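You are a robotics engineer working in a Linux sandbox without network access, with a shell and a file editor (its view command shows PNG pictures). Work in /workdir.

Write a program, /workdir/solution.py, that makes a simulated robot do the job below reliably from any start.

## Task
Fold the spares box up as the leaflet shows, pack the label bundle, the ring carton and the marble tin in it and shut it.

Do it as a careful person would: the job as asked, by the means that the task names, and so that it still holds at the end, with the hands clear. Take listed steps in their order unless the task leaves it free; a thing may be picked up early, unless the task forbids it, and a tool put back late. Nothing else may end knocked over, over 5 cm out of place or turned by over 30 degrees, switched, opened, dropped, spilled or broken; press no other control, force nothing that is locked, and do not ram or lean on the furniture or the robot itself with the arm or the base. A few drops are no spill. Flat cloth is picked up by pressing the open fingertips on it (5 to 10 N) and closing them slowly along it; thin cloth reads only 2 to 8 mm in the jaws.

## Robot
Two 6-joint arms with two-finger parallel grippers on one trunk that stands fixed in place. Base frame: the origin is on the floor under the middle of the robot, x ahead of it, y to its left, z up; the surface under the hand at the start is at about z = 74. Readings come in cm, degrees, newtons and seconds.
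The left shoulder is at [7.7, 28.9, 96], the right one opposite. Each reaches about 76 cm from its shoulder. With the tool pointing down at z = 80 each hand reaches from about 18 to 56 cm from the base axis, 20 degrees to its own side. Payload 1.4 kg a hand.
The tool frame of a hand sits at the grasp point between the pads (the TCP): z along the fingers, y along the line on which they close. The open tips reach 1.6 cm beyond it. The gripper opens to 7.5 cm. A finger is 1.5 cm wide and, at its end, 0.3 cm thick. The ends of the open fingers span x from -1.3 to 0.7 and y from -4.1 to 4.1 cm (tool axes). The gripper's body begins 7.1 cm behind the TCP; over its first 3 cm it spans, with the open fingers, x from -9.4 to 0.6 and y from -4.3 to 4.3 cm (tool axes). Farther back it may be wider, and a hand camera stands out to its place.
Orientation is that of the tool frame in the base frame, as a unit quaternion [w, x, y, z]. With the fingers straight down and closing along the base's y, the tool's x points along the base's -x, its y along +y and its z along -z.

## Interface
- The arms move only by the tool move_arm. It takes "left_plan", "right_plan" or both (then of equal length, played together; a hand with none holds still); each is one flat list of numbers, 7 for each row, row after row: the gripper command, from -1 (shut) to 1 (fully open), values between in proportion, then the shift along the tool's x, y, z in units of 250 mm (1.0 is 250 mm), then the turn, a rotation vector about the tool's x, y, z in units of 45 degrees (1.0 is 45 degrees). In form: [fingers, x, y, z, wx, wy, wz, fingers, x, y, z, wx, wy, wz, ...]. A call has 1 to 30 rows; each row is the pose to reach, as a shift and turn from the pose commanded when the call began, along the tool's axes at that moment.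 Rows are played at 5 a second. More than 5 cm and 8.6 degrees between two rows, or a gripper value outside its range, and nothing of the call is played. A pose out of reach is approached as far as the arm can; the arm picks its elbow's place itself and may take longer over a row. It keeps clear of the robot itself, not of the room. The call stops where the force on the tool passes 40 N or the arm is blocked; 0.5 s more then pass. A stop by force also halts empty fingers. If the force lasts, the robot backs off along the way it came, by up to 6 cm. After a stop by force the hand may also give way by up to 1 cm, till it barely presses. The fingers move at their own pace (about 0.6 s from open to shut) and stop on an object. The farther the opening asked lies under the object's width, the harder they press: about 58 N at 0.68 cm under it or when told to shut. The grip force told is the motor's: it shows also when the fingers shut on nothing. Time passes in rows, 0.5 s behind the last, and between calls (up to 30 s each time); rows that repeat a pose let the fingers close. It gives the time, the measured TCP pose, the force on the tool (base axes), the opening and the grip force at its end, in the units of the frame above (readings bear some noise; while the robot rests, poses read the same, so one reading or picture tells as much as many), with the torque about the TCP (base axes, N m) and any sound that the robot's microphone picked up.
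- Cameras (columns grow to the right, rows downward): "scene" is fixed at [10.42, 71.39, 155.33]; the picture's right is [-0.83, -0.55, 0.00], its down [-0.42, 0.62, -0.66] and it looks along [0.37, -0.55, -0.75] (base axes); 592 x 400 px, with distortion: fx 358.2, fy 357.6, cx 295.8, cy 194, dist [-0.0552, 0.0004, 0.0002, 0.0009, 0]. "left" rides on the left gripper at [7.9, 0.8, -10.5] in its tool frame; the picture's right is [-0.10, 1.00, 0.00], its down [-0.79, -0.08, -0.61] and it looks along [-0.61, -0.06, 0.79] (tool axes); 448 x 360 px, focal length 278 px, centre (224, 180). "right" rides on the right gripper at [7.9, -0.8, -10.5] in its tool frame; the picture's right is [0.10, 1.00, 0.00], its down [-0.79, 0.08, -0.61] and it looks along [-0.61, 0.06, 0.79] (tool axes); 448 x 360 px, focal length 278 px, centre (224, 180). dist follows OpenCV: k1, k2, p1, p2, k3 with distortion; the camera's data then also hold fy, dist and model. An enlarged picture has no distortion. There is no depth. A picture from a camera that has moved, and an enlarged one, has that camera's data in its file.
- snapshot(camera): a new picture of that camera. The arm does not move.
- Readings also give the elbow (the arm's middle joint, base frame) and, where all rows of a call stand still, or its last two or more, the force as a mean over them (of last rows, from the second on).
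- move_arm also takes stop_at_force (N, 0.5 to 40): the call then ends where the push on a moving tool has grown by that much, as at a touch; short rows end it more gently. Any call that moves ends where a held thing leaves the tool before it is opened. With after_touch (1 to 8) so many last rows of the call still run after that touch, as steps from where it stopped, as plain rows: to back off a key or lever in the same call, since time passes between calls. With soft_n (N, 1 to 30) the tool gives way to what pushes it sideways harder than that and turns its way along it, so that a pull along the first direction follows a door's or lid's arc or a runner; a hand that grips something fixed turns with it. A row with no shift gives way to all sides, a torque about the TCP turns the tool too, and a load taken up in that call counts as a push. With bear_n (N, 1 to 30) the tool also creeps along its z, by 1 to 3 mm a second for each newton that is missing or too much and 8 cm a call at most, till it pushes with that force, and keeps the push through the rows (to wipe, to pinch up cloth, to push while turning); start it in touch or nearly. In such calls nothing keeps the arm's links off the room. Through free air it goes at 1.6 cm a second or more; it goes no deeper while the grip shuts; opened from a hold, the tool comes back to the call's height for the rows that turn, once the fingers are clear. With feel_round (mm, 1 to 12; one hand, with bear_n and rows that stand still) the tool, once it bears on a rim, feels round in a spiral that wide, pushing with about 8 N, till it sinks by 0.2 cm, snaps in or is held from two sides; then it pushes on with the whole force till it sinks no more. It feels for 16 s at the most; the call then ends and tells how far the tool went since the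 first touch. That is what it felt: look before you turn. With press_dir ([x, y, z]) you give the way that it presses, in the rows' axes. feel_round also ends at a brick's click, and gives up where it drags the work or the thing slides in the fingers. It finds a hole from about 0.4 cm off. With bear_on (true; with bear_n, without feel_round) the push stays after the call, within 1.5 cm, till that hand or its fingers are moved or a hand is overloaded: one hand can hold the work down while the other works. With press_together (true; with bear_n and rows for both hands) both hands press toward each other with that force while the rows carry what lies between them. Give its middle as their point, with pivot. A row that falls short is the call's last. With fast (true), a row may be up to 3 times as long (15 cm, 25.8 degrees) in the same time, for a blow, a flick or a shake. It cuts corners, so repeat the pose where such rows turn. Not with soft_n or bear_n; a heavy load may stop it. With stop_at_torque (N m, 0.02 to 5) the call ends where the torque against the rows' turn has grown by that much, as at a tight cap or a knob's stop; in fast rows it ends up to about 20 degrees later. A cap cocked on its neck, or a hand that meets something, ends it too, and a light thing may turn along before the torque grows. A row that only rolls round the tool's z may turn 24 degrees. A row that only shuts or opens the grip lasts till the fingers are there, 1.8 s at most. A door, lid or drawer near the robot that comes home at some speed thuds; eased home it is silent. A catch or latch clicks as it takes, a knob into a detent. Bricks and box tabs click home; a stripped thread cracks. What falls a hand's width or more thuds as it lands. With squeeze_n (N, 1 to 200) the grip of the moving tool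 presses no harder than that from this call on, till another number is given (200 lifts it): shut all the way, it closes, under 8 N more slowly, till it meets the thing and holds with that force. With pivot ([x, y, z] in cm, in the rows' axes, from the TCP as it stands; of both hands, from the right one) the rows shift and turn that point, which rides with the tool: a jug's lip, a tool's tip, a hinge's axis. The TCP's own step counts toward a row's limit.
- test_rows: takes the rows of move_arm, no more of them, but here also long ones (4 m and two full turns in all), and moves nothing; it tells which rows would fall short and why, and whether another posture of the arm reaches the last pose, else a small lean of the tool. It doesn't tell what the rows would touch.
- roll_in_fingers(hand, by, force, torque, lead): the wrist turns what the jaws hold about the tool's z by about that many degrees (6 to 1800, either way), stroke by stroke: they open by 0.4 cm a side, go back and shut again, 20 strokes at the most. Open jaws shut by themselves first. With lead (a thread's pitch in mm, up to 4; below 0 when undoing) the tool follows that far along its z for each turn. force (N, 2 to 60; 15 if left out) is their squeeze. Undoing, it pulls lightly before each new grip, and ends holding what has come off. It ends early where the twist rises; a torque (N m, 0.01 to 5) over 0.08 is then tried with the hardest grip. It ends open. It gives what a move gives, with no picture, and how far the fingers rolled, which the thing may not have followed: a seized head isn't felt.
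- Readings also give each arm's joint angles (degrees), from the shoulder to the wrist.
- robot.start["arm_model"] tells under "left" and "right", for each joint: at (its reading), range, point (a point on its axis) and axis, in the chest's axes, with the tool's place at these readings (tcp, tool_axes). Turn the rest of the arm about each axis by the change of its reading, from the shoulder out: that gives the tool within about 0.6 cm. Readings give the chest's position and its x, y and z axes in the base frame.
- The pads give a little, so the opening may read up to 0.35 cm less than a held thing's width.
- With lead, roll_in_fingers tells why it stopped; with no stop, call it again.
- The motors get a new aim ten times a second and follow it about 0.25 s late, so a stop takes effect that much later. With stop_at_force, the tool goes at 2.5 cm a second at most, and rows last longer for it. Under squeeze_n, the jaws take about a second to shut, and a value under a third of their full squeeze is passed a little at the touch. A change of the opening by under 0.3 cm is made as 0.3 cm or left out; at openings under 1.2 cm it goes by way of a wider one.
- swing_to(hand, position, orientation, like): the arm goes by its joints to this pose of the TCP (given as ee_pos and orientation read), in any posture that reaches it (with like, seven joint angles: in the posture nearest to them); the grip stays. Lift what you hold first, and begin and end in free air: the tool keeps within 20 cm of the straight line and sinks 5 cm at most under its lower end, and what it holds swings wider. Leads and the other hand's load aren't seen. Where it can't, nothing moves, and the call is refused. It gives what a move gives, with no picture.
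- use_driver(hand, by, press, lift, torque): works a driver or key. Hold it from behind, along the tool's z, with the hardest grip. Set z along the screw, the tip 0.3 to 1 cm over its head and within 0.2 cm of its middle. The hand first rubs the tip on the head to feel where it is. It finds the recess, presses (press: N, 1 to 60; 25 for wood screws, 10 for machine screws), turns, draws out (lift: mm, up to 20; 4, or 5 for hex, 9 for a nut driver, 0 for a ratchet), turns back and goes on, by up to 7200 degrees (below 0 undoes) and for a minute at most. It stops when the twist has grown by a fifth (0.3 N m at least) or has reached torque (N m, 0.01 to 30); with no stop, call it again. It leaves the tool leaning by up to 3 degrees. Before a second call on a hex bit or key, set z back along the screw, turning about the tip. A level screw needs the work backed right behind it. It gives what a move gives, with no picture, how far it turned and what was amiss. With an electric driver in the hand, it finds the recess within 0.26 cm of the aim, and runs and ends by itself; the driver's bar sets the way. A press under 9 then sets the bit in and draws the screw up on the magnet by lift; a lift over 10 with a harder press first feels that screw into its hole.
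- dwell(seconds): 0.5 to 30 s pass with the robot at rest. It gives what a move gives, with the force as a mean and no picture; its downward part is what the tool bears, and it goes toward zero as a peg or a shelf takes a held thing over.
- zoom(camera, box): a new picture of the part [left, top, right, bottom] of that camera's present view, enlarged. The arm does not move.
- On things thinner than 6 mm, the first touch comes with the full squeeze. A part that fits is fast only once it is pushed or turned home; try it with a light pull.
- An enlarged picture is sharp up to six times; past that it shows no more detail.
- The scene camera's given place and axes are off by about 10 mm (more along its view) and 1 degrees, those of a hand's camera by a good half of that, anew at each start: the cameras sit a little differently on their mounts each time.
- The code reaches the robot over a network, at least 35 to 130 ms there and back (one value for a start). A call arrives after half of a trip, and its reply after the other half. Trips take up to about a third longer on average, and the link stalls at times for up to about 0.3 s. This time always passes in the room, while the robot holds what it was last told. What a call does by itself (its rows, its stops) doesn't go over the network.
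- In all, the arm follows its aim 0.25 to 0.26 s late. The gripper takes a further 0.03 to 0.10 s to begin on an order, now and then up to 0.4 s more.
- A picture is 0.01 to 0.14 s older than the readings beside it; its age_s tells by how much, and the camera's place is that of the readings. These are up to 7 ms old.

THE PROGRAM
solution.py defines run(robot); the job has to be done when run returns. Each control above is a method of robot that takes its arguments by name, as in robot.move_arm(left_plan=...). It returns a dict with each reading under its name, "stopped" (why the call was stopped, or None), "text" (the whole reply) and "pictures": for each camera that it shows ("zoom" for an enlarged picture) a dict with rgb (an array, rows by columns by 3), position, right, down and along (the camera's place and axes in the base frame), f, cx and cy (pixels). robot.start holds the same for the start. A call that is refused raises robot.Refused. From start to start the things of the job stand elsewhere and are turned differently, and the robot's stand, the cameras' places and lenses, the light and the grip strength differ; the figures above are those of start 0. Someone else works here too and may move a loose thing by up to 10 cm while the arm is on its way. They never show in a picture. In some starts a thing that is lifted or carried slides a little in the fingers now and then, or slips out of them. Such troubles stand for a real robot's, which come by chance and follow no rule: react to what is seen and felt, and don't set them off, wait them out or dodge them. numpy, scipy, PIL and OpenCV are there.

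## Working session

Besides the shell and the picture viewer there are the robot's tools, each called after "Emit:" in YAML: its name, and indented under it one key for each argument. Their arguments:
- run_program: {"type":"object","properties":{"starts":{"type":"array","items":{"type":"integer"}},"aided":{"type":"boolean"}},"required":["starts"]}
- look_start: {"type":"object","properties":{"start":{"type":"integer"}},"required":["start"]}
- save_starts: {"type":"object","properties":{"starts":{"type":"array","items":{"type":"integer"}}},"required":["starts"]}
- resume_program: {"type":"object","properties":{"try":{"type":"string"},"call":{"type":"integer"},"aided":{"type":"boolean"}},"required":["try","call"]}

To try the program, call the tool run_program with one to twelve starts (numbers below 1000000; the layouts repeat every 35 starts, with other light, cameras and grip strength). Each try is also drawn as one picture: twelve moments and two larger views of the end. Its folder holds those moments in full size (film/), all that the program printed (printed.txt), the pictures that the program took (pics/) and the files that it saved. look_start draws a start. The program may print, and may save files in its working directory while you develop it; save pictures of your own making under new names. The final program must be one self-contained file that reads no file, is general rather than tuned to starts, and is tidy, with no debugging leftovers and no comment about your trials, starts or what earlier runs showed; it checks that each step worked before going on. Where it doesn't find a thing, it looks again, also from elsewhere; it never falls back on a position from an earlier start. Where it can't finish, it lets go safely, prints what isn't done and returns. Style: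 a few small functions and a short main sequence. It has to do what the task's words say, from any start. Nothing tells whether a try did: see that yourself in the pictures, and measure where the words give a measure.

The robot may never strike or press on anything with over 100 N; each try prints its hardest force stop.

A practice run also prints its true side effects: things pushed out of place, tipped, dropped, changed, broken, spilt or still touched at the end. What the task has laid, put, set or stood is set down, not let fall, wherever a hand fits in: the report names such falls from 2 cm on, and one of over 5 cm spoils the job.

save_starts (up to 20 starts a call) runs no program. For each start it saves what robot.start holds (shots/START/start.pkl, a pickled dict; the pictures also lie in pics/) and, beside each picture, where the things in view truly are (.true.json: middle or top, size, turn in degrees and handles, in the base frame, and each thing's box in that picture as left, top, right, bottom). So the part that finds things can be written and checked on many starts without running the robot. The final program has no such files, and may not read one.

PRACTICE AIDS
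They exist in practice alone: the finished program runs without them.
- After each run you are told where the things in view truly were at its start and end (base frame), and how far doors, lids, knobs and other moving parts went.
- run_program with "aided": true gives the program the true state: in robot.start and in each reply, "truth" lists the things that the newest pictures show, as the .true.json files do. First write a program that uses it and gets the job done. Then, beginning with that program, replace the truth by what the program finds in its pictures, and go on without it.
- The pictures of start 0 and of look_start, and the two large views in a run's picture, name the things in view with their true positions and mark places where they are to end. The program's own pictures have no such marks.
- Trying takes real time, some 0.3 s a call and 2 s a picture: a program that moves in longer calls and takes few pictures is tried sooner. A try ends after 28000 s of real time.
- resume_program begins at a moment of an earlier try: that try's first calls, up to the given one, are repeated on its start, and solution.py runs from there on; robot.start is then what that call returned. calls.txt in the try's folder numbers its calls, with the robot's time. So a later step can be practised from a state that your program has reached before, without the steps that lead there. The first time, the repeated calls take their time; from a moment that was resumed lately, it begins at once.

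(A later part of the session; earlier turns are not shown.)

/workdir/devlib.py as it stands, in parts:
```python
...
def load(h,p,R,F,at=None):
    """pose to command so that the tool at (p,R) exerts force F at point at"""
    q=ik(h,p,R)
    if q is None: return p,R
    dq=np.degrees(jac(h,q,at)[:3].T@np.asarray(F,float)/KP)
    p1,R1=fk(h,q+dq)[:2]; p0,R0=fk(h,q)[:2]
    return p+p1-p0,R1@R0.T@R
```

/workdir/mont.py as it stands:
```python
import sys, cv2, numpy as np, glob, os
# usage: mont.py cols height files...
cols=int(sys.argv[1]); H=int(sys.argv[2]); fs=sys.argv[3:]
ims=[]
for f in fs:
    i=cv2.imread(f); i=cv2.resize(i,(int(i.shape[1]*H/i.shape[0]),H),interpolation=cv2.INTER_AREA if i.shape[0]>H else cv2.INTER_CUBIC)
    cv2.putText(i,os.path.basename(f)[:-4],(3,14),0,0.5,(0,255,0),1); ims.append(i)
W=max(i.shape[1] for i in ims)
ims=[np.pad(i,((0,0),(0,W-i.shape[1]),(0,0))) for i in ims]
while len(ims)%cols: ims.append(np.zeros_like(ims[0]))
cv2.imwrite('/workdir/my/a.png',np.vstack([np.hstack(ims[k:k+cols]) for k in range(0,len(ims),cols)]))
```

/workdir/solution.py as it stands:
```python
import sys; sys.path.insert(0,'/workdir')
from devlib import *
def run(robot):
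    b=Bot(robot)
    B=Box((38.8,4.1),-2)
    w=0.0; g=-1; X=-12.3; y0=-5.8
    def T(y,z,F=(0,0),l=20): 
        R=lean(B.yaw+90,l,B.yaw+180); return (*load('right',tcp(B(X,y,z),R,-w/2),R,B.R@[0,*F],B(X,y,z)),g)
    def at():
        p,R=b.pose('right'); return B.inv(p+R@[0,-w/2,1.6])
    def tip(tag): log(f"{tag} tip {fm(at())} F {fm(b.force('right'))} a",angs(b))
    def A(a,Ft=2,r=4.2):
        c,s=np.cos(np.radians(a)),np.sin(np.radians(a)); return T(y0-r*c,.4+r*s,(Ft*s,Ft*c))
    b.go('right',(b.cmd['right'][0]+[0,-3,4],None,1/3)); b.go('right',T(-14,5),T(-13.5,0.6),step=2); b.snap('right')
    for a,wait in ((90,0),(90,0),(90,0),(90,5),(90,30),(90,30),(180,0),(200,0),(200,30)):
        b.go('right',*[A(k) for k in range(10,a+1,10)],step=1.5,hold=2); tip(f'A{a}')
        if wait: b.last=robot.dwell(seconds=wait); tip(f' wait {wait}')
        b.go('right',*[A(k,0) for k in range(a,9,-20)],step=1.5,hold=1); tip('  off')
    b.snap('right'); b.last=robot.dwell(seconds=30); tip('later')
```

```bash
cd /workdir; cat > lay.py <<'E'
import json,glob,numpy as np,cv2
def truth(n):
    T={}
    for f in glob.glob(f'/workdir/shots/{n}/pics/*.true.json'):
        t=json.load(open(f)); T.update({x['name']:x for x in (t if isinstance(t,list) else t['things'])})
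    return T
if __name__=='__main__':
    ims=[]
    O=np.array([(9.7,-19.3),(10.15,-13.45),(15.4,-13.45),(15.4,13.45),(10.15,13.45),(13.75,17),(13.75,27.9),(9.7,27.9),(8,32.35)]); O=np.vstack([O,O[::-1]*[-1,1]])
    for n in range(20):
        T=truth(n); im=np.full((240,400,3),255,np.uint8)
        P=lambda p:np.int32(np.stack([190-np.asarray(p)[...,1]*3,240-np.asarray(p)[...,0]*3],-1))
        R=lambda a:np.array([[np.cos(np.radians(a)),np.sin(np.radians(a))],[-np.sin(np.radians(a)),np.cos(np.radians(a))]])
        b=T['spares box']; cv2.fillPoly(im,[P(O@R(b['yaw'])+b['centre'][:2])],(130,190,220))
        for k,t in T.items():
            if k.startswith('spares') or 'size' not in t or 'centre' not in t: continue
            c={'label bundle':(0,200,230),'ring carton':(0,0,220),'marble tin':(220,80,0)}.get(k,(120,120,120))
            cv2.fillPoly(im,[P(np.array([(1,1),(1,-1),(-1,-1),(-1,1)])*t['size'][:2]/2@R(t['yaw'])+t['centre'][:2])],c)
        E=T['big gear']['centre'][0]-10.4 if 'big gear' in T else 0
        cv2.line(im,P((E,60)),P((E,-70)),(0,0,0)); cv2.line(im,P((E+39,38)),P((E+39,2)),(0,150,0),2)
        for y in (30,-30): cv2.circle(im,P((6,y)),4,(0,0,0),-1); cv2.circle(im,P((6,y)),150,(200,200,200))
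        cv2.line(im,P((0,0)),P((80,0)),(220,220,220))
        cv2.putText(im,f"{n}: {b['centre'][0]},{b['centre'][1]},{b['yaw']} E{E:.0f}",(2,14),0,.5,(0,0,0)); cv2.rectangle(im,(0,0),(399,239),(0,0,0)); ims.append(im)
    cv2.imwrite('my/a.png',np.vstack([np.hstack(ims[i:i+4]) for i in range(0,20,4)]))
E
python3 lay.py
```

```text
(no output)
```

View /workdir/my/a.png

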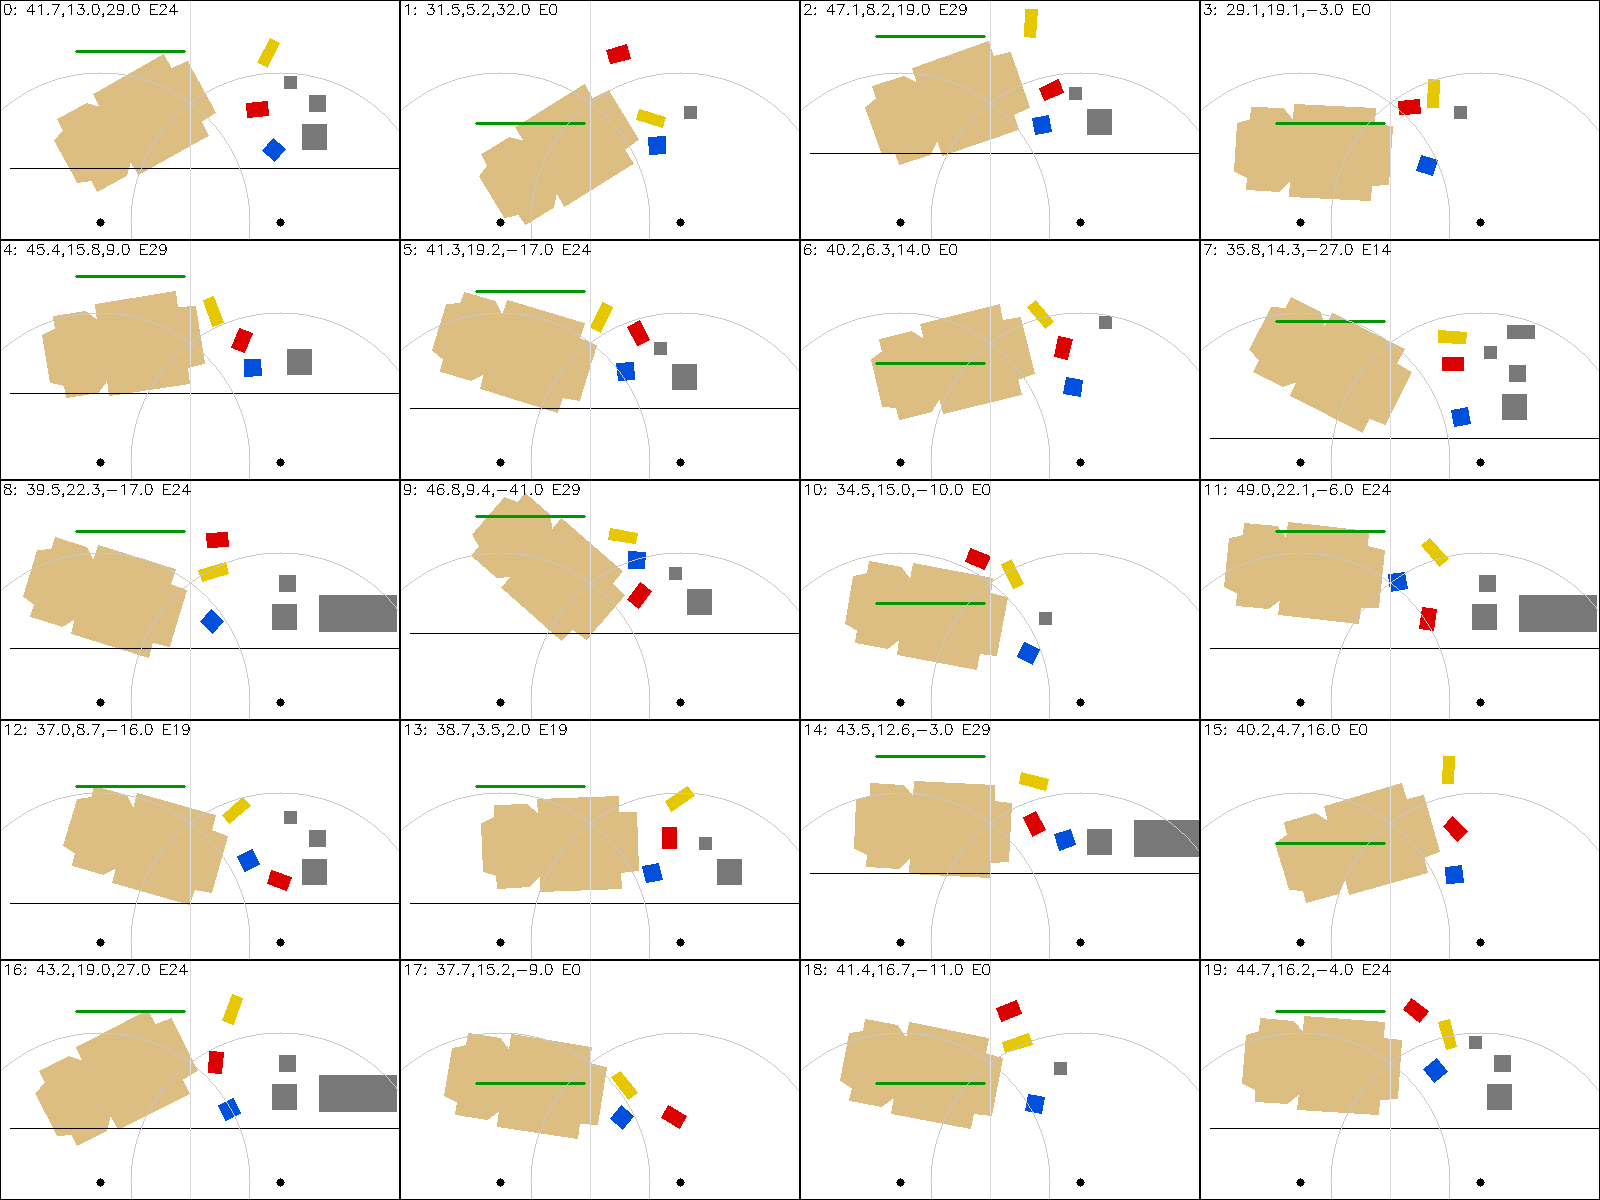

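```bash
cd /workdir; cat > rect2.py <<'E'
import pickle,sys,numpy as np,cv2
def proj(pic,X):
    Y=(X-pic['position'])@np.array([pic['right'],pic['down'],pic['along']]).T
    x,y=Y[...,0]/Y[...,2],Y[...,1]/Y[...,2]
    if 'dist' in pic:
        k1,k2,p1,p2,k3=pic['dist']; r=x*x+y*y; f=1+r*(k1+r*(k2+r*k3)); x,y=x*f+2*p1*x*y+p2*(r+2*x*x),y*f+p1*(r+2*y*y)+2*p2*x*y
    return np.stack([pic['f']*x+pic['cx'],pic.get('fy',pic['f'])*y+pic['cy']],-1)
ims=[]
for n in map(int,sys.argv[1:]):
    pic=pickle.load(open(f'shots/{n}/start.pkl','rb'))['pictures']['scene']; s=3.5
    v,u=np.mgrid[0:int(75*s),0:int(125*s)]
    m=proj(pic,np.stack([85-v/s,65-u/s,0*u+74.],-1)).astype(np.float32)
    im=cv2.remap(pic['rgb'][...,::-1].copy(),m[...,0],m[...,1],cv2.INTER_LINEAR)
    for x in range(20,81,10): cv2.line(im,(0,int((85-x)*s)),(500,int((85-x)*s)),(0,255,0) if x==50 else (120,120,120))
    for y in range(-50,61,10): cv2.line(im,(int((65-y)*s),0),(int((65-y)*s),8 if y else 300),(0,255,255))
    cv2.putText(im,str(n),(3,25),0,.8,(0,0,255),2); ims.append(im)
cv2.imwrite('my/a.png',np.vstack([np.hstack(ims[i:i+4]) for i in range(0,len(ims),4)]))
E
python3 rect2.py 1 3 7 10 17 6 15 12 9 11 2 18
```

```text
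(no output)
```

View /workdir/my/a.png

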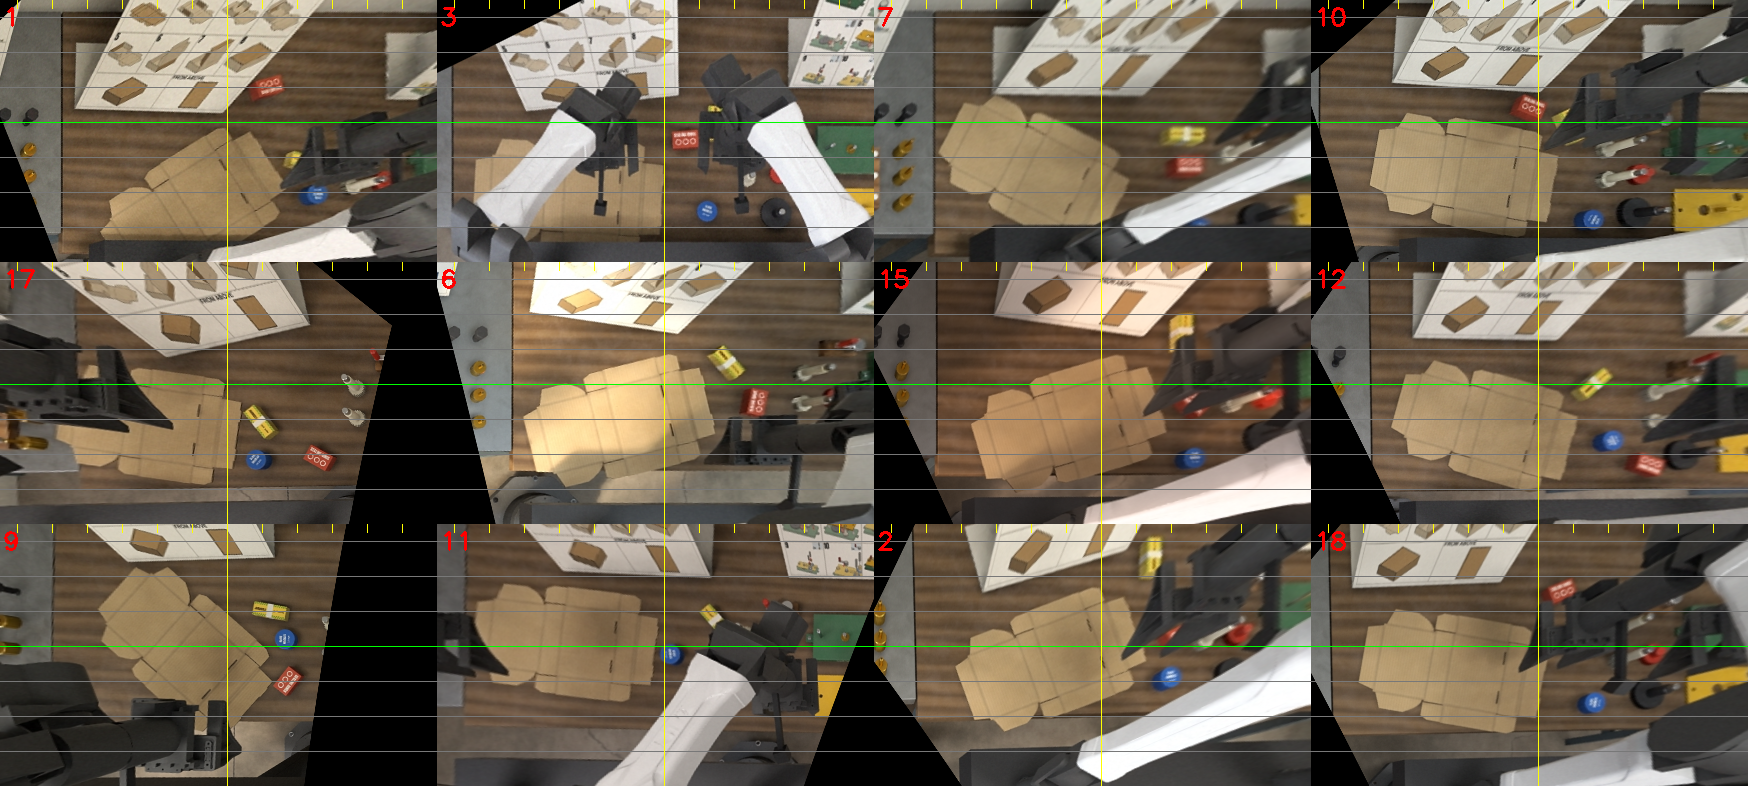

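```bash
cd /workdir; ls; cat devlib.py; cat runs/028_start13/solution.py
```

```text
__pycache__
coll.py
devlib.py
fitk.py
kin.py
last.sh
lay.py
mock.py
mont.py
my
pics
rect.py
rect2.py
runs
shots
solution.py
start0
tmp
import numpy as np, cv2, pickle, json
from scipy.spatial.transform import Rotation as Rot, Slerp
np.set_printoptions(precision=2,suppress=True,linewidth=200)
_log=open('log.txt','w')
def log(*a):
    print(*a,file=_log,flush=True)
def fm(v): return ','.join('%.1f'%x for x in v)
def unit(v):
    v=np.asarray(v,float); return v/np.linalg.norm(v)
def Rz(d): return Rot.from_euler('z',d,degrees=True).as_matrix()
def Rx(d): return Rot.from_euler('x',d,degrees=True).as_matrix()
def Ry(d): return Rot.from_euler('y',d,degrees=True).as_matrix()
def frame(z,x):
    z=unit(z); x=np.asarray(x,float); x=unit(x-z*(x@z)); return np.column_stack([x,np.cross(z,x),z])
DOWN=frame([0,0,-1],[-1,0,0])
def rotvec(R): return Rot.from_matrix(R).as_rotvec()
class Bot:
    def __init__(s,robot):
        s.r=robot; s.last=robot.start
        s.cmd={h:s.pose(h) for h in ('left','right')}
        s.g={h:(1.0 if s.last[h+'_gripper_width']>7.3 else -1.0 if s.last[h+'_gripper_width']<0.7 else s.last[h+'_gripper_width']/3.75-1) for h in ('left','right')}
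        s.n=0; s.rec=[]
    def pose(s,h):
        q=s.last[h+'_orientation']
        return np.array(s.last[h+'_ee_pos'],float),Rot.from_quat([q[1],q[2],q[3],q[0]]).as_matrix()
    def force(s,h): return np.array(s.last.get(h+'_mean force',s.last[h+'_force']))
    def play(s,rows,**kw):
        """rows: {hand:[(p,R,g),...]}"""
        n=max(len(v) for v in rows.values())
        rows={h:v+[v[-1]]*(n-len(v)) for h,v in rows.items()}
        for h,v in rows.items():
            w=min(v,key=lambda r:margin(h,r[0],r[1]))
            if margin(h,w[0],w[1])<1: log('  LIMIT',h,fm(w[0]),ik(h,w[0],w[1]))
        for k in range(0,n,30):
            plans={}
            for h,v in rows.items():
                p0,R0=s.cmd[h]
                plans[h+'_plan']=[float(x) for p,R,g in v[k:k+30] for x in (g,*(R0.T@(p-p0)/25),*(rotvec(R0.T@R)/(np.pi/4)))]
            s.last=s.r.move_arm(**plans,**kw); s.n+=1
            st=s.last['stopped']
            if st:
                log('  STOP',st[:150])
                import re
                m=re.search(r'row (\d+)',st); i=k+(int(m.group(1))-1 if m else 0)
                for h,v in rows.items():
                    a=s.cmd[h] if i==k else v[i-1]; b=v[i]
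                    d=b[0]-a[0]; t=np.clip((s.pose(h)[0]-a[0])@d/max(d@d,1e-9),-3,1)
                    s.cmd[h]=(a[0]+t*d,a[1]@Rot.from_rotvec(max(t,0)*rotvec(a[1].T@b[1])).as_matrix()); s.g[h]=b[2]
                return st
            for h,v in rows.items():
                p,R,g=v[min(k+29,n-1)]; s.cmd[h]=(p,R); s.g[h]=g
            s.rec.append(({h:s.cmd[h] for h in rows},{k:v for k,v in s.last.items() if k not in('pictures','truth')})); pickle.dump(s.rec,open('rec.pkl','wb'))
            if 'short by' in s.last['text']:
                log('  SHORT',[l[:10]+l[l.find('('):] for l in s.last['text'].split('\n') if 'short' in l])
                for h in rows: s.cmd[h]=s.pose(h)
                return 'short'
    def rows(s,h,way,step=3.0,turn=8.0,n=None):
        p0,R0=s.cmd[h]; g0=s.g[h]; out=[]
        for w in way:
            p=np.asarray(w[0],float); R=w[1] if len(w)>1 and w[1] is not None else R0; g=w[2] if len(w)>2 else g0
            rv=rotvec(R0.T@R)
            m=n or max(1,int(np.ceil(max(np.linalg.norm(p-p0)/step,np.degrees(np.linalg.norm(rv))/turn))))
            for i in range(1,m+1):
                out.append((p0+(p-p0)*i/m,R0@Rot.from_rotvec(rv*i/m).as_matrix(),g))
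            p0,R0,g0=p,R,g
        return out
    def go(s,h,*way,step=3.0,hold=0,**kw):
        r=s.rows(h,way,step); return s.play({h:r+[r[-1]]*hold},**kw)
    def go2(s,l,r,step=3.0,hold=0,**kw):
        a=s.rows('left',l,step); b=s.rows('right',r,step)
        return s.play({'left':a+[a[-1]]*hold,'right':b+[b[-1]]*hold},**kw)
    def state(s,h,tag=''):
        p,R=s.pose(h); c,Rc=s.cmd[h]
        log(f'{tag} {h[0]} e',fm(p-c),'r',fm(np.degrees(rotvec(R@Rc.T))),'F',fm(s.force(h)),'w',s.last[h+'_gripper_width'])
    def snap(s,cam,box=None):
        r=s.r.zoom(camera=cam,box=box) if box else s.r.snapshot(camera=cam)
        s.truth={t['name'].replace('spares box ',''):t for t in r.get('truth',[])}
        return list(r['pictures'].values())[0]
    def angles(s,tag=''):
        b=s.truth.get('spares box',{})
        log(tag,'BOX',b.get('centre'),b.get('yaw'),b.get('tilt'),{''.join(w[0] for w in n.split())+('d' if n=='lid' else ''):round(t['now']) for n,t in s.truth.items() if abs(t.get('now',0))>0.5})
from kin import ik, margin, BASE
def tcp(tip,R,y=0.0):
    return np.asarray(tip,float)-R@[0,y,1.6]
def lean(az,tilt,xaz):
    """tool pointing down, leaning by tilt toward azimuth az; tool x toward azimuth xaz"""
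    a=np.radians(az); ax=np.array([np.sin(a),-np.cos(a),0])
    return Rot.from_rotvec(ax*np.radians(tilt)).as_matrix()@Rz(xaz-180)@DOWN
def azim(h,p):
    d=np.asarray(p)-BASE[h]; return np.degrees(np.arctan2(d[1],d[0]))
class Box:
    def __init__(s,c,yaw): s.c=np.array([c[0],c[1],74.0]); s.yaw=yaw; s.R=Rz(yaw)
    def __call__(s,x,y,z=0): return s.c+s.R@[x,y,z]
    def inv(s,p): return s.R.T@(p-s.c)
def zoombox(b,B,r=24,cy=4):
    pic=b.r.start['pictures'].get('scene') if b.r.start.get('pictures') else None
    if pic is None: pic=b.scene if hasattr(b,'scene') else b.snap('scene')
    b.scene=pic
    X=B(0,cy,3); Y=np.array([pic['right'],pic['down'],pic['along']])@(X-pic['position'])
    u,v=pic['f']*Y[:2]/Y[2]+[pic['cx'],pic['cy']]; w=pic['f']*r/Y[2]
    return [int(max(0,u-w)),int(max(0,v-w*0.67)),int(min(592,u+w)),int(min(400,v+w*0.67))]
def see(b,B,tag='',r=24,cy=2):
    b.snap('scene',zoombox(b,B,r,cy)); b.angles(f'{tag} n={b.r._n}')

def truebox(b,B):
    see(b,B); t=b.truth['spares box']; ax=b.truth.get('front wall',{}).get('axis')
    return Box(t['centre'],t['yaw'])
def drag(b,B,c,yaw,n=2):
    for i in range(n):
        T=Box(c,yaw)
        R0=lean(0,0,B.yaw+180); R1=lean(0,0,yaw+180)
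        b.go('left',(tcp(B(0,5,4),R0),R0,1))
        b.go('left',(tcp(B(0,5,-0.8),R0),R0,1),step=1,hold=1)
        d=unit(T(0,5)-B(0,5))*3
        b.go('left',(tcp(T(0,5,-0.8)+d,R1),R1,1),step=1,hold=1); b.state('left','drag')
        b.go('left',(tcp(T(0,5,-0.8),R1),R1,1),(tcp(T(0,5,5),R1),R1,1))
        B=truebox(b,T)
        if np.linalg.norm(B.c-T.c)<1: break
    return B
def tru(b):
    return {t['name'].replace('spares box ',''):t for t in b.last.get('truth',[])}
def angs(b):
    T=tru(b); x=T.get('spares box',{})
    return f"{x.get('centre')} {x.get('yaw')} {x.get('tilt')} "+' '.join(''.join(w[0] for w in n.split())+('d' if n=='lid' else '')+'=%g'%t['now'] for n,t in T.items() if abs(t.get('now',0))>0.4)
def press(b,h,n):
    r=b.r.move_arm(**{h+'_plan':[b.g[h],0,0,0,0,0,0]*4},bear_n=n,bear_on=True); b.last=r
from kin import jac, fk
KP=np.array([80,80,80,15,10,10.])
def load(h,p,R,F,at=None):
    """pose to command so that the tool at (p,R) exerts force F at point at"""
    q=ik(h,p,R)
    if q is None: return p,R
    dq=np.degrees(jac(h,q,at)[:3].T@np.asarray(F,float)/KP)
    p1,R1=fk(h,q+dq)[:2]; p0,R0=fk(h,q)[:2]
    return p+p1-p0,R1@R0.T@R
import sys; sys.path.insert(0,'/workdir')
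from devlib import *
def run(robot):
    b=Bot(robot)
    t={x['name']:x for x in robot.start['truth']}['spares box']; B=Box(t['centre'],t['yaw'])
    H=B(2,6); Rh=lean(0,0,azim('left',H)+170)
    w=5.0; g=w/3.75-1; X=-12.0; L=[10]
    def T(y,z,F=(0,0)): 
        R=lean(B.yaw+90,L[0],B.yaw+180); return (*load('right',tcp(B(X,y,z),R,-w/2),R,B.R@[0,*F],B(X,y,z)),g)
    def at():
        p,R=b.pose('right'); return B.inv(p+R@[0,-w/2,1.6])
    def ang(): return tru(b).get('left front ear',{}).get('now',0)
    def ln(): z=B.R.T@b.pose('right')[1][:,2]; return np.degrees(np.arcsin(z[:2]))
    b.go2([(tcp(H+[0,0,5],Rh),Rh,1)],[T(-14,12),T(-13.3,3)])
    b.go('left',(tcp(H+[0,0,0],Rh),Rh,1),step=1,hold=2); press(b,'left',25); b.snap('right')
    for l,N in ((12,9),(12,9),(12,6),(12,6),(6,9),(6,9),(6,6),(6,6),(18,9),(18,9),(18,6),(18,6)):
        L[0]=l; t=tru(b).get('spares box')
        if t: B=Box(t['centre'],t['yaw'])
        b.go('right',T(-13,3),step=2); b.go('right',T(-12.8,0.2,(0,-4)),step=1,hold=1); z0=at()[2]
        for i in range(6):
            y=at()[1]; b.go('right',T(y+.8,z0,(4,-6)),step=1,hold=1)
            if at()[1]-y<0.1: break
        b.go('right',T(at()[1],z0,(N,-6)),step=1,hold=1)
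        _,y,z0=at(); y0=y+5.9; s=f'l{l} N{N} n{i} tip {fm(at())} F {fm(b.force("right"))} lean {fm(ln())} :'
        def A(a,Ft=2,r=5.9):
            c,s=np.cos(np.radians(a)),np.sin(np.radians(a)); return T(y0-r*c,z0+r*s,(N*c+Ft*s,-N*s+Ft*c))
        for a in (0,12,24):
            b.go('right',A(a),step=.4,hold=1); s+=f' {ang()} (z{at()[2]-z0:.2f} F{b.force("right")[1]:.0f})'
        log(s)
        b.go('right',T(-14,3),step=2)
    log(angs(b))
```

```bash
cd /workdir; cat kin.py; cat coll.py; cat mock.py; cat last.sh
```

```text
import numpy as np
from scipy.spatial.transform import Rotation as Rot
LIM=np.array([[-148,173],[-88,118],[2,175],[-88,88],[2,178],[-118,118]],float)
BASE={'left':np.array([6.,30.,96.]),'right':np.array([6.,-30.,96.])}
L1,L2,L3,BEND=26.4,25.22,7.39,13.76
def ik(h,p,R):
    """joint angles (deg) and the wrist points; None when out of reach"""
    W=np.asarray(p)-R@[4.43,0,16.63]-BASE[h]
    a=np.arctan2(W[1],W[0]); e=np.array([np.cos(a),np.sin(a),0]); s=np.array([-np.sin(a),np.cos(a),0])
    z=R[:,2]; side=np.degrees(np.arcsin(np.clip(z@s,-1,1)))
    pitch=np.arctan2(z@e,z[2])%(2*np.pi)
    d=np.array([np.sin(pitch),np.cos(pitch)])
    P=np.array([W@e-2.0,W[2]])-L3*d; D=np.linalg.norm(P)
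    c=(D*D-L1*L1-L2*L2)/(2*L1*L2)
    if abs(c)>1: return None
    el=np.arccos(c); q2=np.arctan2(P[0],P[1])-np.arctan2(L2*np.sin(el),L1+L2*np.cos(el))
    q3=np.degrees(el)+BEND; q2=np.degrees(q2); q4=np.degrees(pitch)-q2-q3
    n=e*np.cos(pitch)-np.array([0,0,1])*np.sin(pitch)
    roll=np.degrees(np.arctan2(np.cross(n,R[:,0])@z,n@R[:,0]))
    sg=-1 if h=='left' else 1
    return np.array([sg*np.degrees(a),q2,q3,q4,90+sg*side*-1 if False else 90-sg*side,sg*roll])
def margin(h,p,R):
    q=ik(h,p,R)
    if q is None: return -99
    m=np.minimum(q-LIM[:,0],LIM[:,1]-q); m[2]=min(m[2],q[2]-BEND-8)
    return m.min()
if __name__=='__main__':
    import pickle
    np.set_printoptions(precision=1,suppress=True)
    for h,p,pose,q in pickle.load(open('runs/005_start19/pics.pkl','rb')):
        if pose: print(h,ik(h,*pose),q)

def fk(h,q):
    """TCP position, rotation, and joint axes/points"""
    sg=-1 if h=='left' else 1
    a,q2,q3,q4,side,roll=np.radians([sg*q[0],q[1],q[2],q[3],sg*(90-q[4]),sg*q[5]])
    e=np.array([np.cos(a),np.sin(a),0]); s=np.array([-np.sin(a),np.cos(a),0]); u=np.array([0,0,1.])
    d=lambda t: e*np.sin(t)+u*np.cos(t)
    p2=BASE[h]+2*e; p3=p2+L1*d(q2); p4=p3+L2*d(q2+q3-np.radians(BEND)); pit=q2+q3+q4; W=p4+L3*d(pit)
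    n=d(pit+np.pi/2); z=d(pit)*np.cos(side)+s*np.sin(side)
    x=n*np.cos(roll)+np.cross(z,n)*np.sin(roll); R=np.column_stack([x,np.cross(z,x),z])
    ax5=np.cross(d(pit),s)*-sg
    return W+R@[4.43,0,16.63],R,np.array([sg*u,s,s,s,ax5,sg*z]),np.array([BASE[h],p2,p3,p4,W,W])
def jac(h,q,at=None):
    p,R,ax,pt=fk(h,q)
    return np.vstack([np.cross(ax,((p if at is None else at)-pt)/100).T,ax.T])
import numpy as np
from kin import *
from scipy.spatial import cKDTree
def _box(x,y,z,d=0.7):
    g=[np.linspace(a,b,max(2,int((b-a)/d)+2)) for a,b in (x,y,z)]
    return np.stack(np.meshgrid(*g),-1).reshape(-1,3)
def _cyl(a,b,r,d=0.8):
    a,b=np.array(a,float),np.array(b,float); z=(b-a)/np.linalg.norm(b-a); x=np.cross(z,[0.3,0.5,0.81]); x/=np.linalg.norm(x); y=np.cross(z,x)
    t=np.linspace(0,2*np.pi,int(6.3*r/d)+3,endpoint=False); s=np.linspace(0,1,int(np.linalg.norm(b-a)/d)+2)
    return (a+s[:,None,None]*(b-a)+r*(np.cos(t)[None,:,None]*x+np.sin(t)[None,:,None]*y)).reshape(-1,3)
H=[0,1,2.5,4.5,6,7,7.6]; XB=[-.7,-1.9,-3.2,-5,-7,-9.6,-9.6]; TH=[.25,.42,.7,1.5,2.1,2.4,2.4]
def finger(w,s):
    P=[]
    for h in np.linspace(0,7.6,20):
        xs=np.linspace(np.interp(h,H,XB),0.6,int((0.6-np.interp(h,H,XB))/0.5)+2)
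        for y in (0,np.interp(h,H,TH)): P+=[(x,s*(w/2+y),1.6-h) for x in xs]
    return np.array(P)
_c={}
def hand(w):
    w=round(w*4)/4
    if w not in _c: _c[w]=dict(fp=finger(w,1),fm=finger(w,-1),body=np.vstack([_box((-9.5,.6),(-4.3,4.3),(-8.7,-7.1)),_box((-9.6,.6),(-2.4-w/2,2.4+w/2),(-7.1,-6)),_cyl((-4.43,0,-8.7),(-4.43,0,-18.5),2.9),_box((-9.5,-7.3),(-1.7,1.7),(-11,-8.7))]),
        cam=np.vstack([_box((7.2,10.2),(-2,2),(-13.4,-10.4)),_cyl((-1.5,0,-12),(8,0,-12),.5)]))
    return _c[w]
def parts(h,p,R,w):
    out={k:v@R.T+p for k,v in hand(w).items()}
    q=ik(h,p,R)
    if q is not None:
        _,_,ax,pt=fk(h,q); n=np.cross(ax[1],(pt[4]-pt[3])/L3)
        out['wrist']=np.vstack([_cyl(pt[4]+2*n,pt[4]+7*n,2.9),_cyl(pt[3]-3.3*ax[1],pt[3]+3.3*ax[1],3),_cyl(pt[3],pt[4]+4*n,2.5)])
        out['fore']=_cyl(pt[2]+[0,0,2],pt[3],3.2,1.5)
    return out
def dist(A,B):
    best=(99,)
    for k,a in A.items():
        t=cKDTree(a)
        for l,b in B.items():
            d=t.query(b,distance_upper_bound=best[0])[0].min()
            if d<best[0]: best=(d,k,l)
    return best
"""kinematic stand-in for the robot: checks reach, row sizes, hand-hand, hand-chest and hand-table clearance"""
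import sys,pickle,json,os,glob,importlib.util,numpy as np
from scipy.spatial.transform import Rotation as Rot
sys.path.insert(0,'/workdir')
from kin import *; import coll
class Refused(Exception): pass
class Mock:
    Refused=Refused
    def __init__(s,n,start=None):
        s.start=start or pickle.load(open(f'/workdir/shots/{n}/start.pkl','rb')); s.pics=pickle.load(open(f'/workdir/shots/{n}/start.pkl','rb'))['pictures']
        T={}
        for f in glob.glob(f'/workdir/shots/{n}/pics/*.true.json'):
            t=json.load(open(f)); T.update({x['name']:x for x in (t if isinstance(t,list) else t['things'])})
        s.start['truth']=list(T.values()); s._n=0; s.P={}; s.w={}
        for h in BASE:
            q=s.start[h+'_orientation']; s.P[h]=(np.array(s.start[h+'_ee_pos']),Rot.from_quat([*q[1:],q[0]]).as_matrix()); s.w[h]=s.start[h+'_gripper_width']
    def reply(s):
        r={k:v for k,v in s.start.items()}; r['text']=''; r['stopped']=None
        for h in BASE:
            q=Rot.from_matrix(s.P[h][1]).as_quat(); r[h+'_ee_pos']=list(s.P[h][0]); r[h+'_orientation']=[q[3],*q[:3]]; r[h+'_gripper_width']=s.w[h]
        return r
    def move_arm(s,left_plan=None,right_plan=None,**kw):
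        s._n+=1; pl={h:np.reshape(v,(-1,7)) for h,v in (('left',left_plan),('right',right_plan)) if v is not None}
        P0=dict(s.P); bad={}
        def note(k,v,*a):
            if k not in bad or v<bad[k][0]: bad[k]=(round(float(v),1),*a)
        n=len(next(iter(pl.values())))
        for i in range(n):
            for h,v in pl.items():
                p0,R0=P0[h]; p=p0+R0@v[i,1:4]*25; R=R0@Rot.from_rotvec(v[i,4:]*np.pi/4).as_matrix()
                if np.linalg.norm(p-s.P[h][0])>5.001 or np.degrees(Rot.from_matrix(s.P[h][1].T@R).magnitude())>8.6: note('STEP '+h,-1,i)
                s.P[h]=(p,R); s.w[h]=(v[i,0]+1)*3.75
                m=margin(h,p,R)
                if m<3: note('limit '+h,m,i,np.round(p,0),None if ik(h,p,R) is None else ik(h,p,R).round())
            if i%2 and i<n-1: continue
            A={h:coll.parts(h,*s.P[h],s.w[h]) for h in BASE}
            d=coll.dist(A['left'],A['right'])
            if d[0]<1.5: note('hands',d[0],i,*d[1:])
            for h in pl:
                for k,X in A[h].items():
                    if k[0]!='f' or k=='fore':
                        if X[:,2].min()<75.5: note('table '+h,X[:,2].min()-74,i,k)
                    Y=X[(abs(X[:,1])<42)&(X[:,2]>83)&(X[:,2]<93)]
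                    if len(Y) and Y[:,0].min()<15.5 and k!='fore': note('chest '+h,Y[:,0].min(),i,k,Y[Y[:,0].argmin()].round())
        for k,v in bad.items(): print('call',s._n,k,*v)
        return s.reply()
    def snapshot(s,camera): s._n+=1; r=s.reply(); r['pictures']={camera:s.pics[camera]}; return r
    def zoom(s,camera,box): return s.snapshot(camera)
    def dwell(s,seconds): s._n+=1; return s.reply()
if __name__=='__main__':
    os.makedirs('/workdir/tmp',exist_ok=True); os.chdir('/workdir/tmp')
    for n in sys.argv[1:]:
        sp=importlib.util.spec_from_file_location('solution','/workdir/solution.py'); m=importlib.util.module_from_spec(sp); sp.loader.exec_module(m)
        r=Mock(int(n)); m.run(r); print('start',n,'calls',r._n)
d=$(ls -d /workdir/runs/* | tail -1); cat $d/log.txt
if [ -n "$1" ]; then python3 /workdir/mont.py $1 $2 $(ls $d/pics/*.png | grep -v '/000_' | tail -n ${3:-12}); fi
```

View /workdir/start0/pics/000_scene.png

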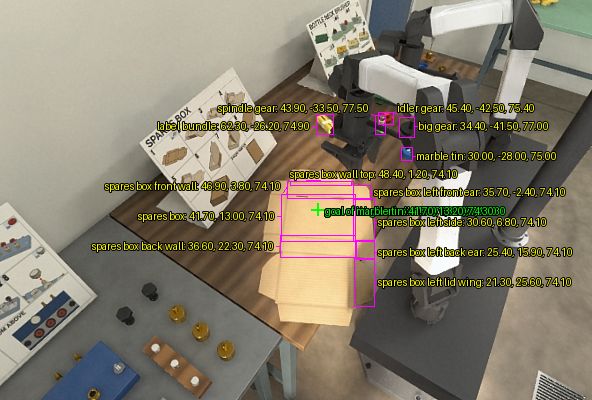

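```bash
cd /workdir; ls my runs; cat shots/13/pics/000_scene.true.json | head -c 5000; python3 -c "
from lay import truth
for n in range(20):
    t=truth(n); 
    t={x['name']:x for x in (t.values() if isinstance(t,dict) else t)}
    print(n,[ (k[:6],[round(v) for v in t[k]['centre'][:2]],round(t[k].get('yaw',0))) for k in t if k in('spares box','label bundle','ring carton','marble tin')])
"
```

```text
my:
a.png
ov.png

runs:
002_start0
003_start9
004_start9
005_start19
006_start19
007_start19
008_start19
009_start19
010_start19
011_start19
012_start19
013_start14
014_start14
015_start14
016_start19
017_start17
018_start13
019_start13
020_start13
021_start13
022_start14
023_start13
024_start13
025_start13
026_start13
027_start13
028_start13
029_start13
030_start13
{"time_s": 0.0, "things": [{"name": "spares box", "centre": [38.7, 3.5, 74.1], "size": [20.3, 15.8, 0.3], "yaw": 2.0, "tilt": 0, "foot_top_z": [74.0, 74.3], "box": [229, 181, 303, 264]}, {"name": "label bundle", "centre": [53.8, -29.9, 74.9], "size": [9.2, 3.7, 1.8], "yaw": -55.0, "tilt": 0, "foot_top_z": [74.0, 75.8], "box": [367, 104, 405, 142]}, {"name": "spares box inside", "top": [38.7, 3.7, 74.3], "size": [17.6, 12.1], "yaw": 2.0}, {"name": "ring carton", "centre": [40.6, -26.4, 75.0], "size": [7.0, 4.6, 2.1], "yaw": 0.0, "tilt": 0, "foot_top_z": [74.0, 76.1], "box": [372, 160, 401, 195]}, {"name": "marble tin", "centre": [29.0, -20.8, 75.0], "size": [5.5, 5.5, 2.1], "yaw": -78.0, "tilt": 0, "foot_top_z": [74.0, 76.1], "box": [362, 217, 388, 243]}, {"name": "spares box left side", "centre": [25.9, 3.0, 74.1], "moves": "turns", "axis": [-0.04, 1.0, 0.0], "pivot": [28.6, 3.1, 74.1], "now": 0.0, "shut_open": [90.0, 0.0], "box": [233, 247, 308, 287]}, {"name": "spares box left back ear", "centre": [25.6, 13.5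, 74.1], "handles": [[26.5, 15.8, 74.1]], "moves": "turns", "axis": [1.0, 0.04, 0.0], "pivot": [25.6, 10.6, 74.1], "now": 0.0, "shut_open": [90.0, 0.0], "box": [205, 264, 237, 290]}, {"name": "spares box left front ear", "centre": [26.3, -7.5, 74.1], "handles": [[27.5, -9.7, 74.1]], "moves": "turns", "axis": [-1.0, -0.04, 0.0], "pivot": [26.2, -4.6, 74.1], "now": -0.0, "shut_open": [90.0, 0.0], "box": [302, 241, 333, 269]}, {"name": "spares box back wall", "centre": [38.3, 14.1, 74.1], "moves": "turns", "axis": [1.0, 0.04, 0.0], "pivot": [38.4, 11.4, 74.1], "now": -0.0, "shut_open": [90.0, 0.0], "box": [190, 179, 231, 269]}, {"name": "spares box front wall", "centre": [39.1, -7.1, 74.1], "moves": "turns", "axis": [-1.0, -0.04, 0.0], "pivot": [39.0, -4.4, 74.1], "now": -0.0, "shut_open": [90.0, 0.0], "box": [286, 156, 328, 247]}, {"name": "spares box wall top", "centre": [39.3, -10.1, 74.1], "moves": "turns", "axis": [-1.0, -0.04, 0.0], "pivot": [39.2, -9.7, 74.1], "now": -0.0, "shut_open": [90.0, 0.0], "box": [304, 157, 329, 239]}, {"name": "spindle gear", "centre": [38.9, -38.5, 77.5], "size": [4.1, 4.1, 7.1], "yaw": -90.0, "tilt": 0, "foot_top_z": [74.0, 81.1], "box": [429, 167, 449, 185]}, {"name": "spares box left lid wing", "centre": [26.2, 24.0, 74.1], "handles": [[24.5, 25.2, 74.1]], "moves": "turns", "axis": [-0.04, 1.0, 0.0], "pivot": [28.3, 23.8, 74.1], "now": 0.0, "shut_open": [90.0, 0.0], "box": [162, 267, 204, 299]}, {"name": "spares box inner wall", "centre": [39.4, -13.0, 74.1], "handles": [[39.4, -14.8, 74.1]], "moves": "turns", "axis": [-1.0, -0.04, 0.0], "pivot": [39.3, -10.4, 74.1], "now": -0.0, "shut_open": [90.0, 0.0], "box": [308, 153, 352, 239]}, {"name": "spares box lid", "centre": [38.0, 24.1, 74.1], "moves": "turns", "axis": [1.0, 0.04, 0.0], "pivot":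 [38.2, 16.7, 74.1], "now": 0.0, "shut_open": [90.0, 0.0], "box": [126, 184, 206, 271]}, {"name": "big gear", "centre": [29.4, -46.5, 77.0], "size": [8.3, 8.3, 6.1], "yaw": -90.0, "tilt": 0, "foot_top_z": [74.0, 80.1], "box": [466, 188, 506, 227]}]}0 [('spares', [42, 13], 29), ('label ', [62, -26], 152), ('ring c', [44, -22], 95), ('marble', [30, -28], -134)]
1 [('spares', [32, 5], 32), ('label ', [40, -20], 73), ('ring c', [62, -10], 106), ('marble', [32, -22], 92)]
2 [('spares', [47, 8], 19), ('label ', [72, -14], -3), ('ring c', [50, -20], 115), ('marble', [38, -17], -80)]
3 [('spares', [29, 19], -3), ('label ', [49, -14], 178), ('ring c', [44, -6], -85), ('marble', [25, -12], -108)]
4 [('spares', [45, 16], 9), ('label ', [56, -8], -160), ('ring c', [46, -17], -21), ('marble', [37, -21], -89)]
5 [('spares', [41, 19], -17), ('label ', [54, -4], -26), ('ring c', [49, -16], -152), ('marble', [36, -12], -176)]
6 [('spares', [40, 6], 14), ('label ', [55, -17], -139), ('ring c', [44, -24], -12), ('marble', [31, -28], -100)]
7 [('spares', [36, 14], -27), ('label ', [48, -21], 87), ('ring c', [39, -21], 90), ('marble', [21, -24], -169)]
8 [('spares', [40, 22], -17), ('label ', [49, -8], 107), ('ring c', [60, -9], 91), ('marble', [33, -7], 46)]
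9 [('spares', [47, 9], -41), ('label ', [61, -11], -100), ('ring c', [42, -16], 142), ('marble', [53, -16], -2)]
10 [('spares', [34, 15], -10), ('label ', [49, -8], 27), ('ring c', [54, 4], -112), ('marble', [22, -13], 153)]
11 [('spares', [49, 22], -6), ('label ', [56, -15], 42), ('ring c', [34, -13], -9), ('marble', [46, -3], -171)]
12 [('spares', [37, 9], -16), ('label ', [50, -15], -49), ('ring c', [26, -30], 70), ('marble', [33, -20], 25)]
13 [('spares', [39, 4], 2), ('label ', [54, -30], -55), ('ring c', [41, -26], 0), ('marble', [29, -21], -78)]
14 [('spares', [44, 13], -3), ('label ', [60, -15], 75), ('ring c', [45, -15], 28), ('marble', [40, -25], -162)]
15 [('spares', [40, 5], 16), ('label ', [63, -20], -1), ('ring c', [44, -22], 45), ('marble', [28, -21], -86)]
16 [('spares', [43, 19], 27), ('label ', [64, -14], 160), ('ring c', [46, -9], 175), ('marble', [30, -13], -66)]
17 [('spares', [38, 15], -9), ('label ', [38, -12], -142), ('ring c', [28, -28], -120), ('marble', [28, -11], -42)]
18 [('spares', [41, 17], -11), ('label ', [52, -9], 108), ('ring c', [63, -6], -70), ('marble', [32, -15], -10)]
19 [('spares', [45, 16], -4), ('label ', [55, -19], -164), ('ring c', [63, -9], -128), ('marble', [43, -15], -51)]
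```

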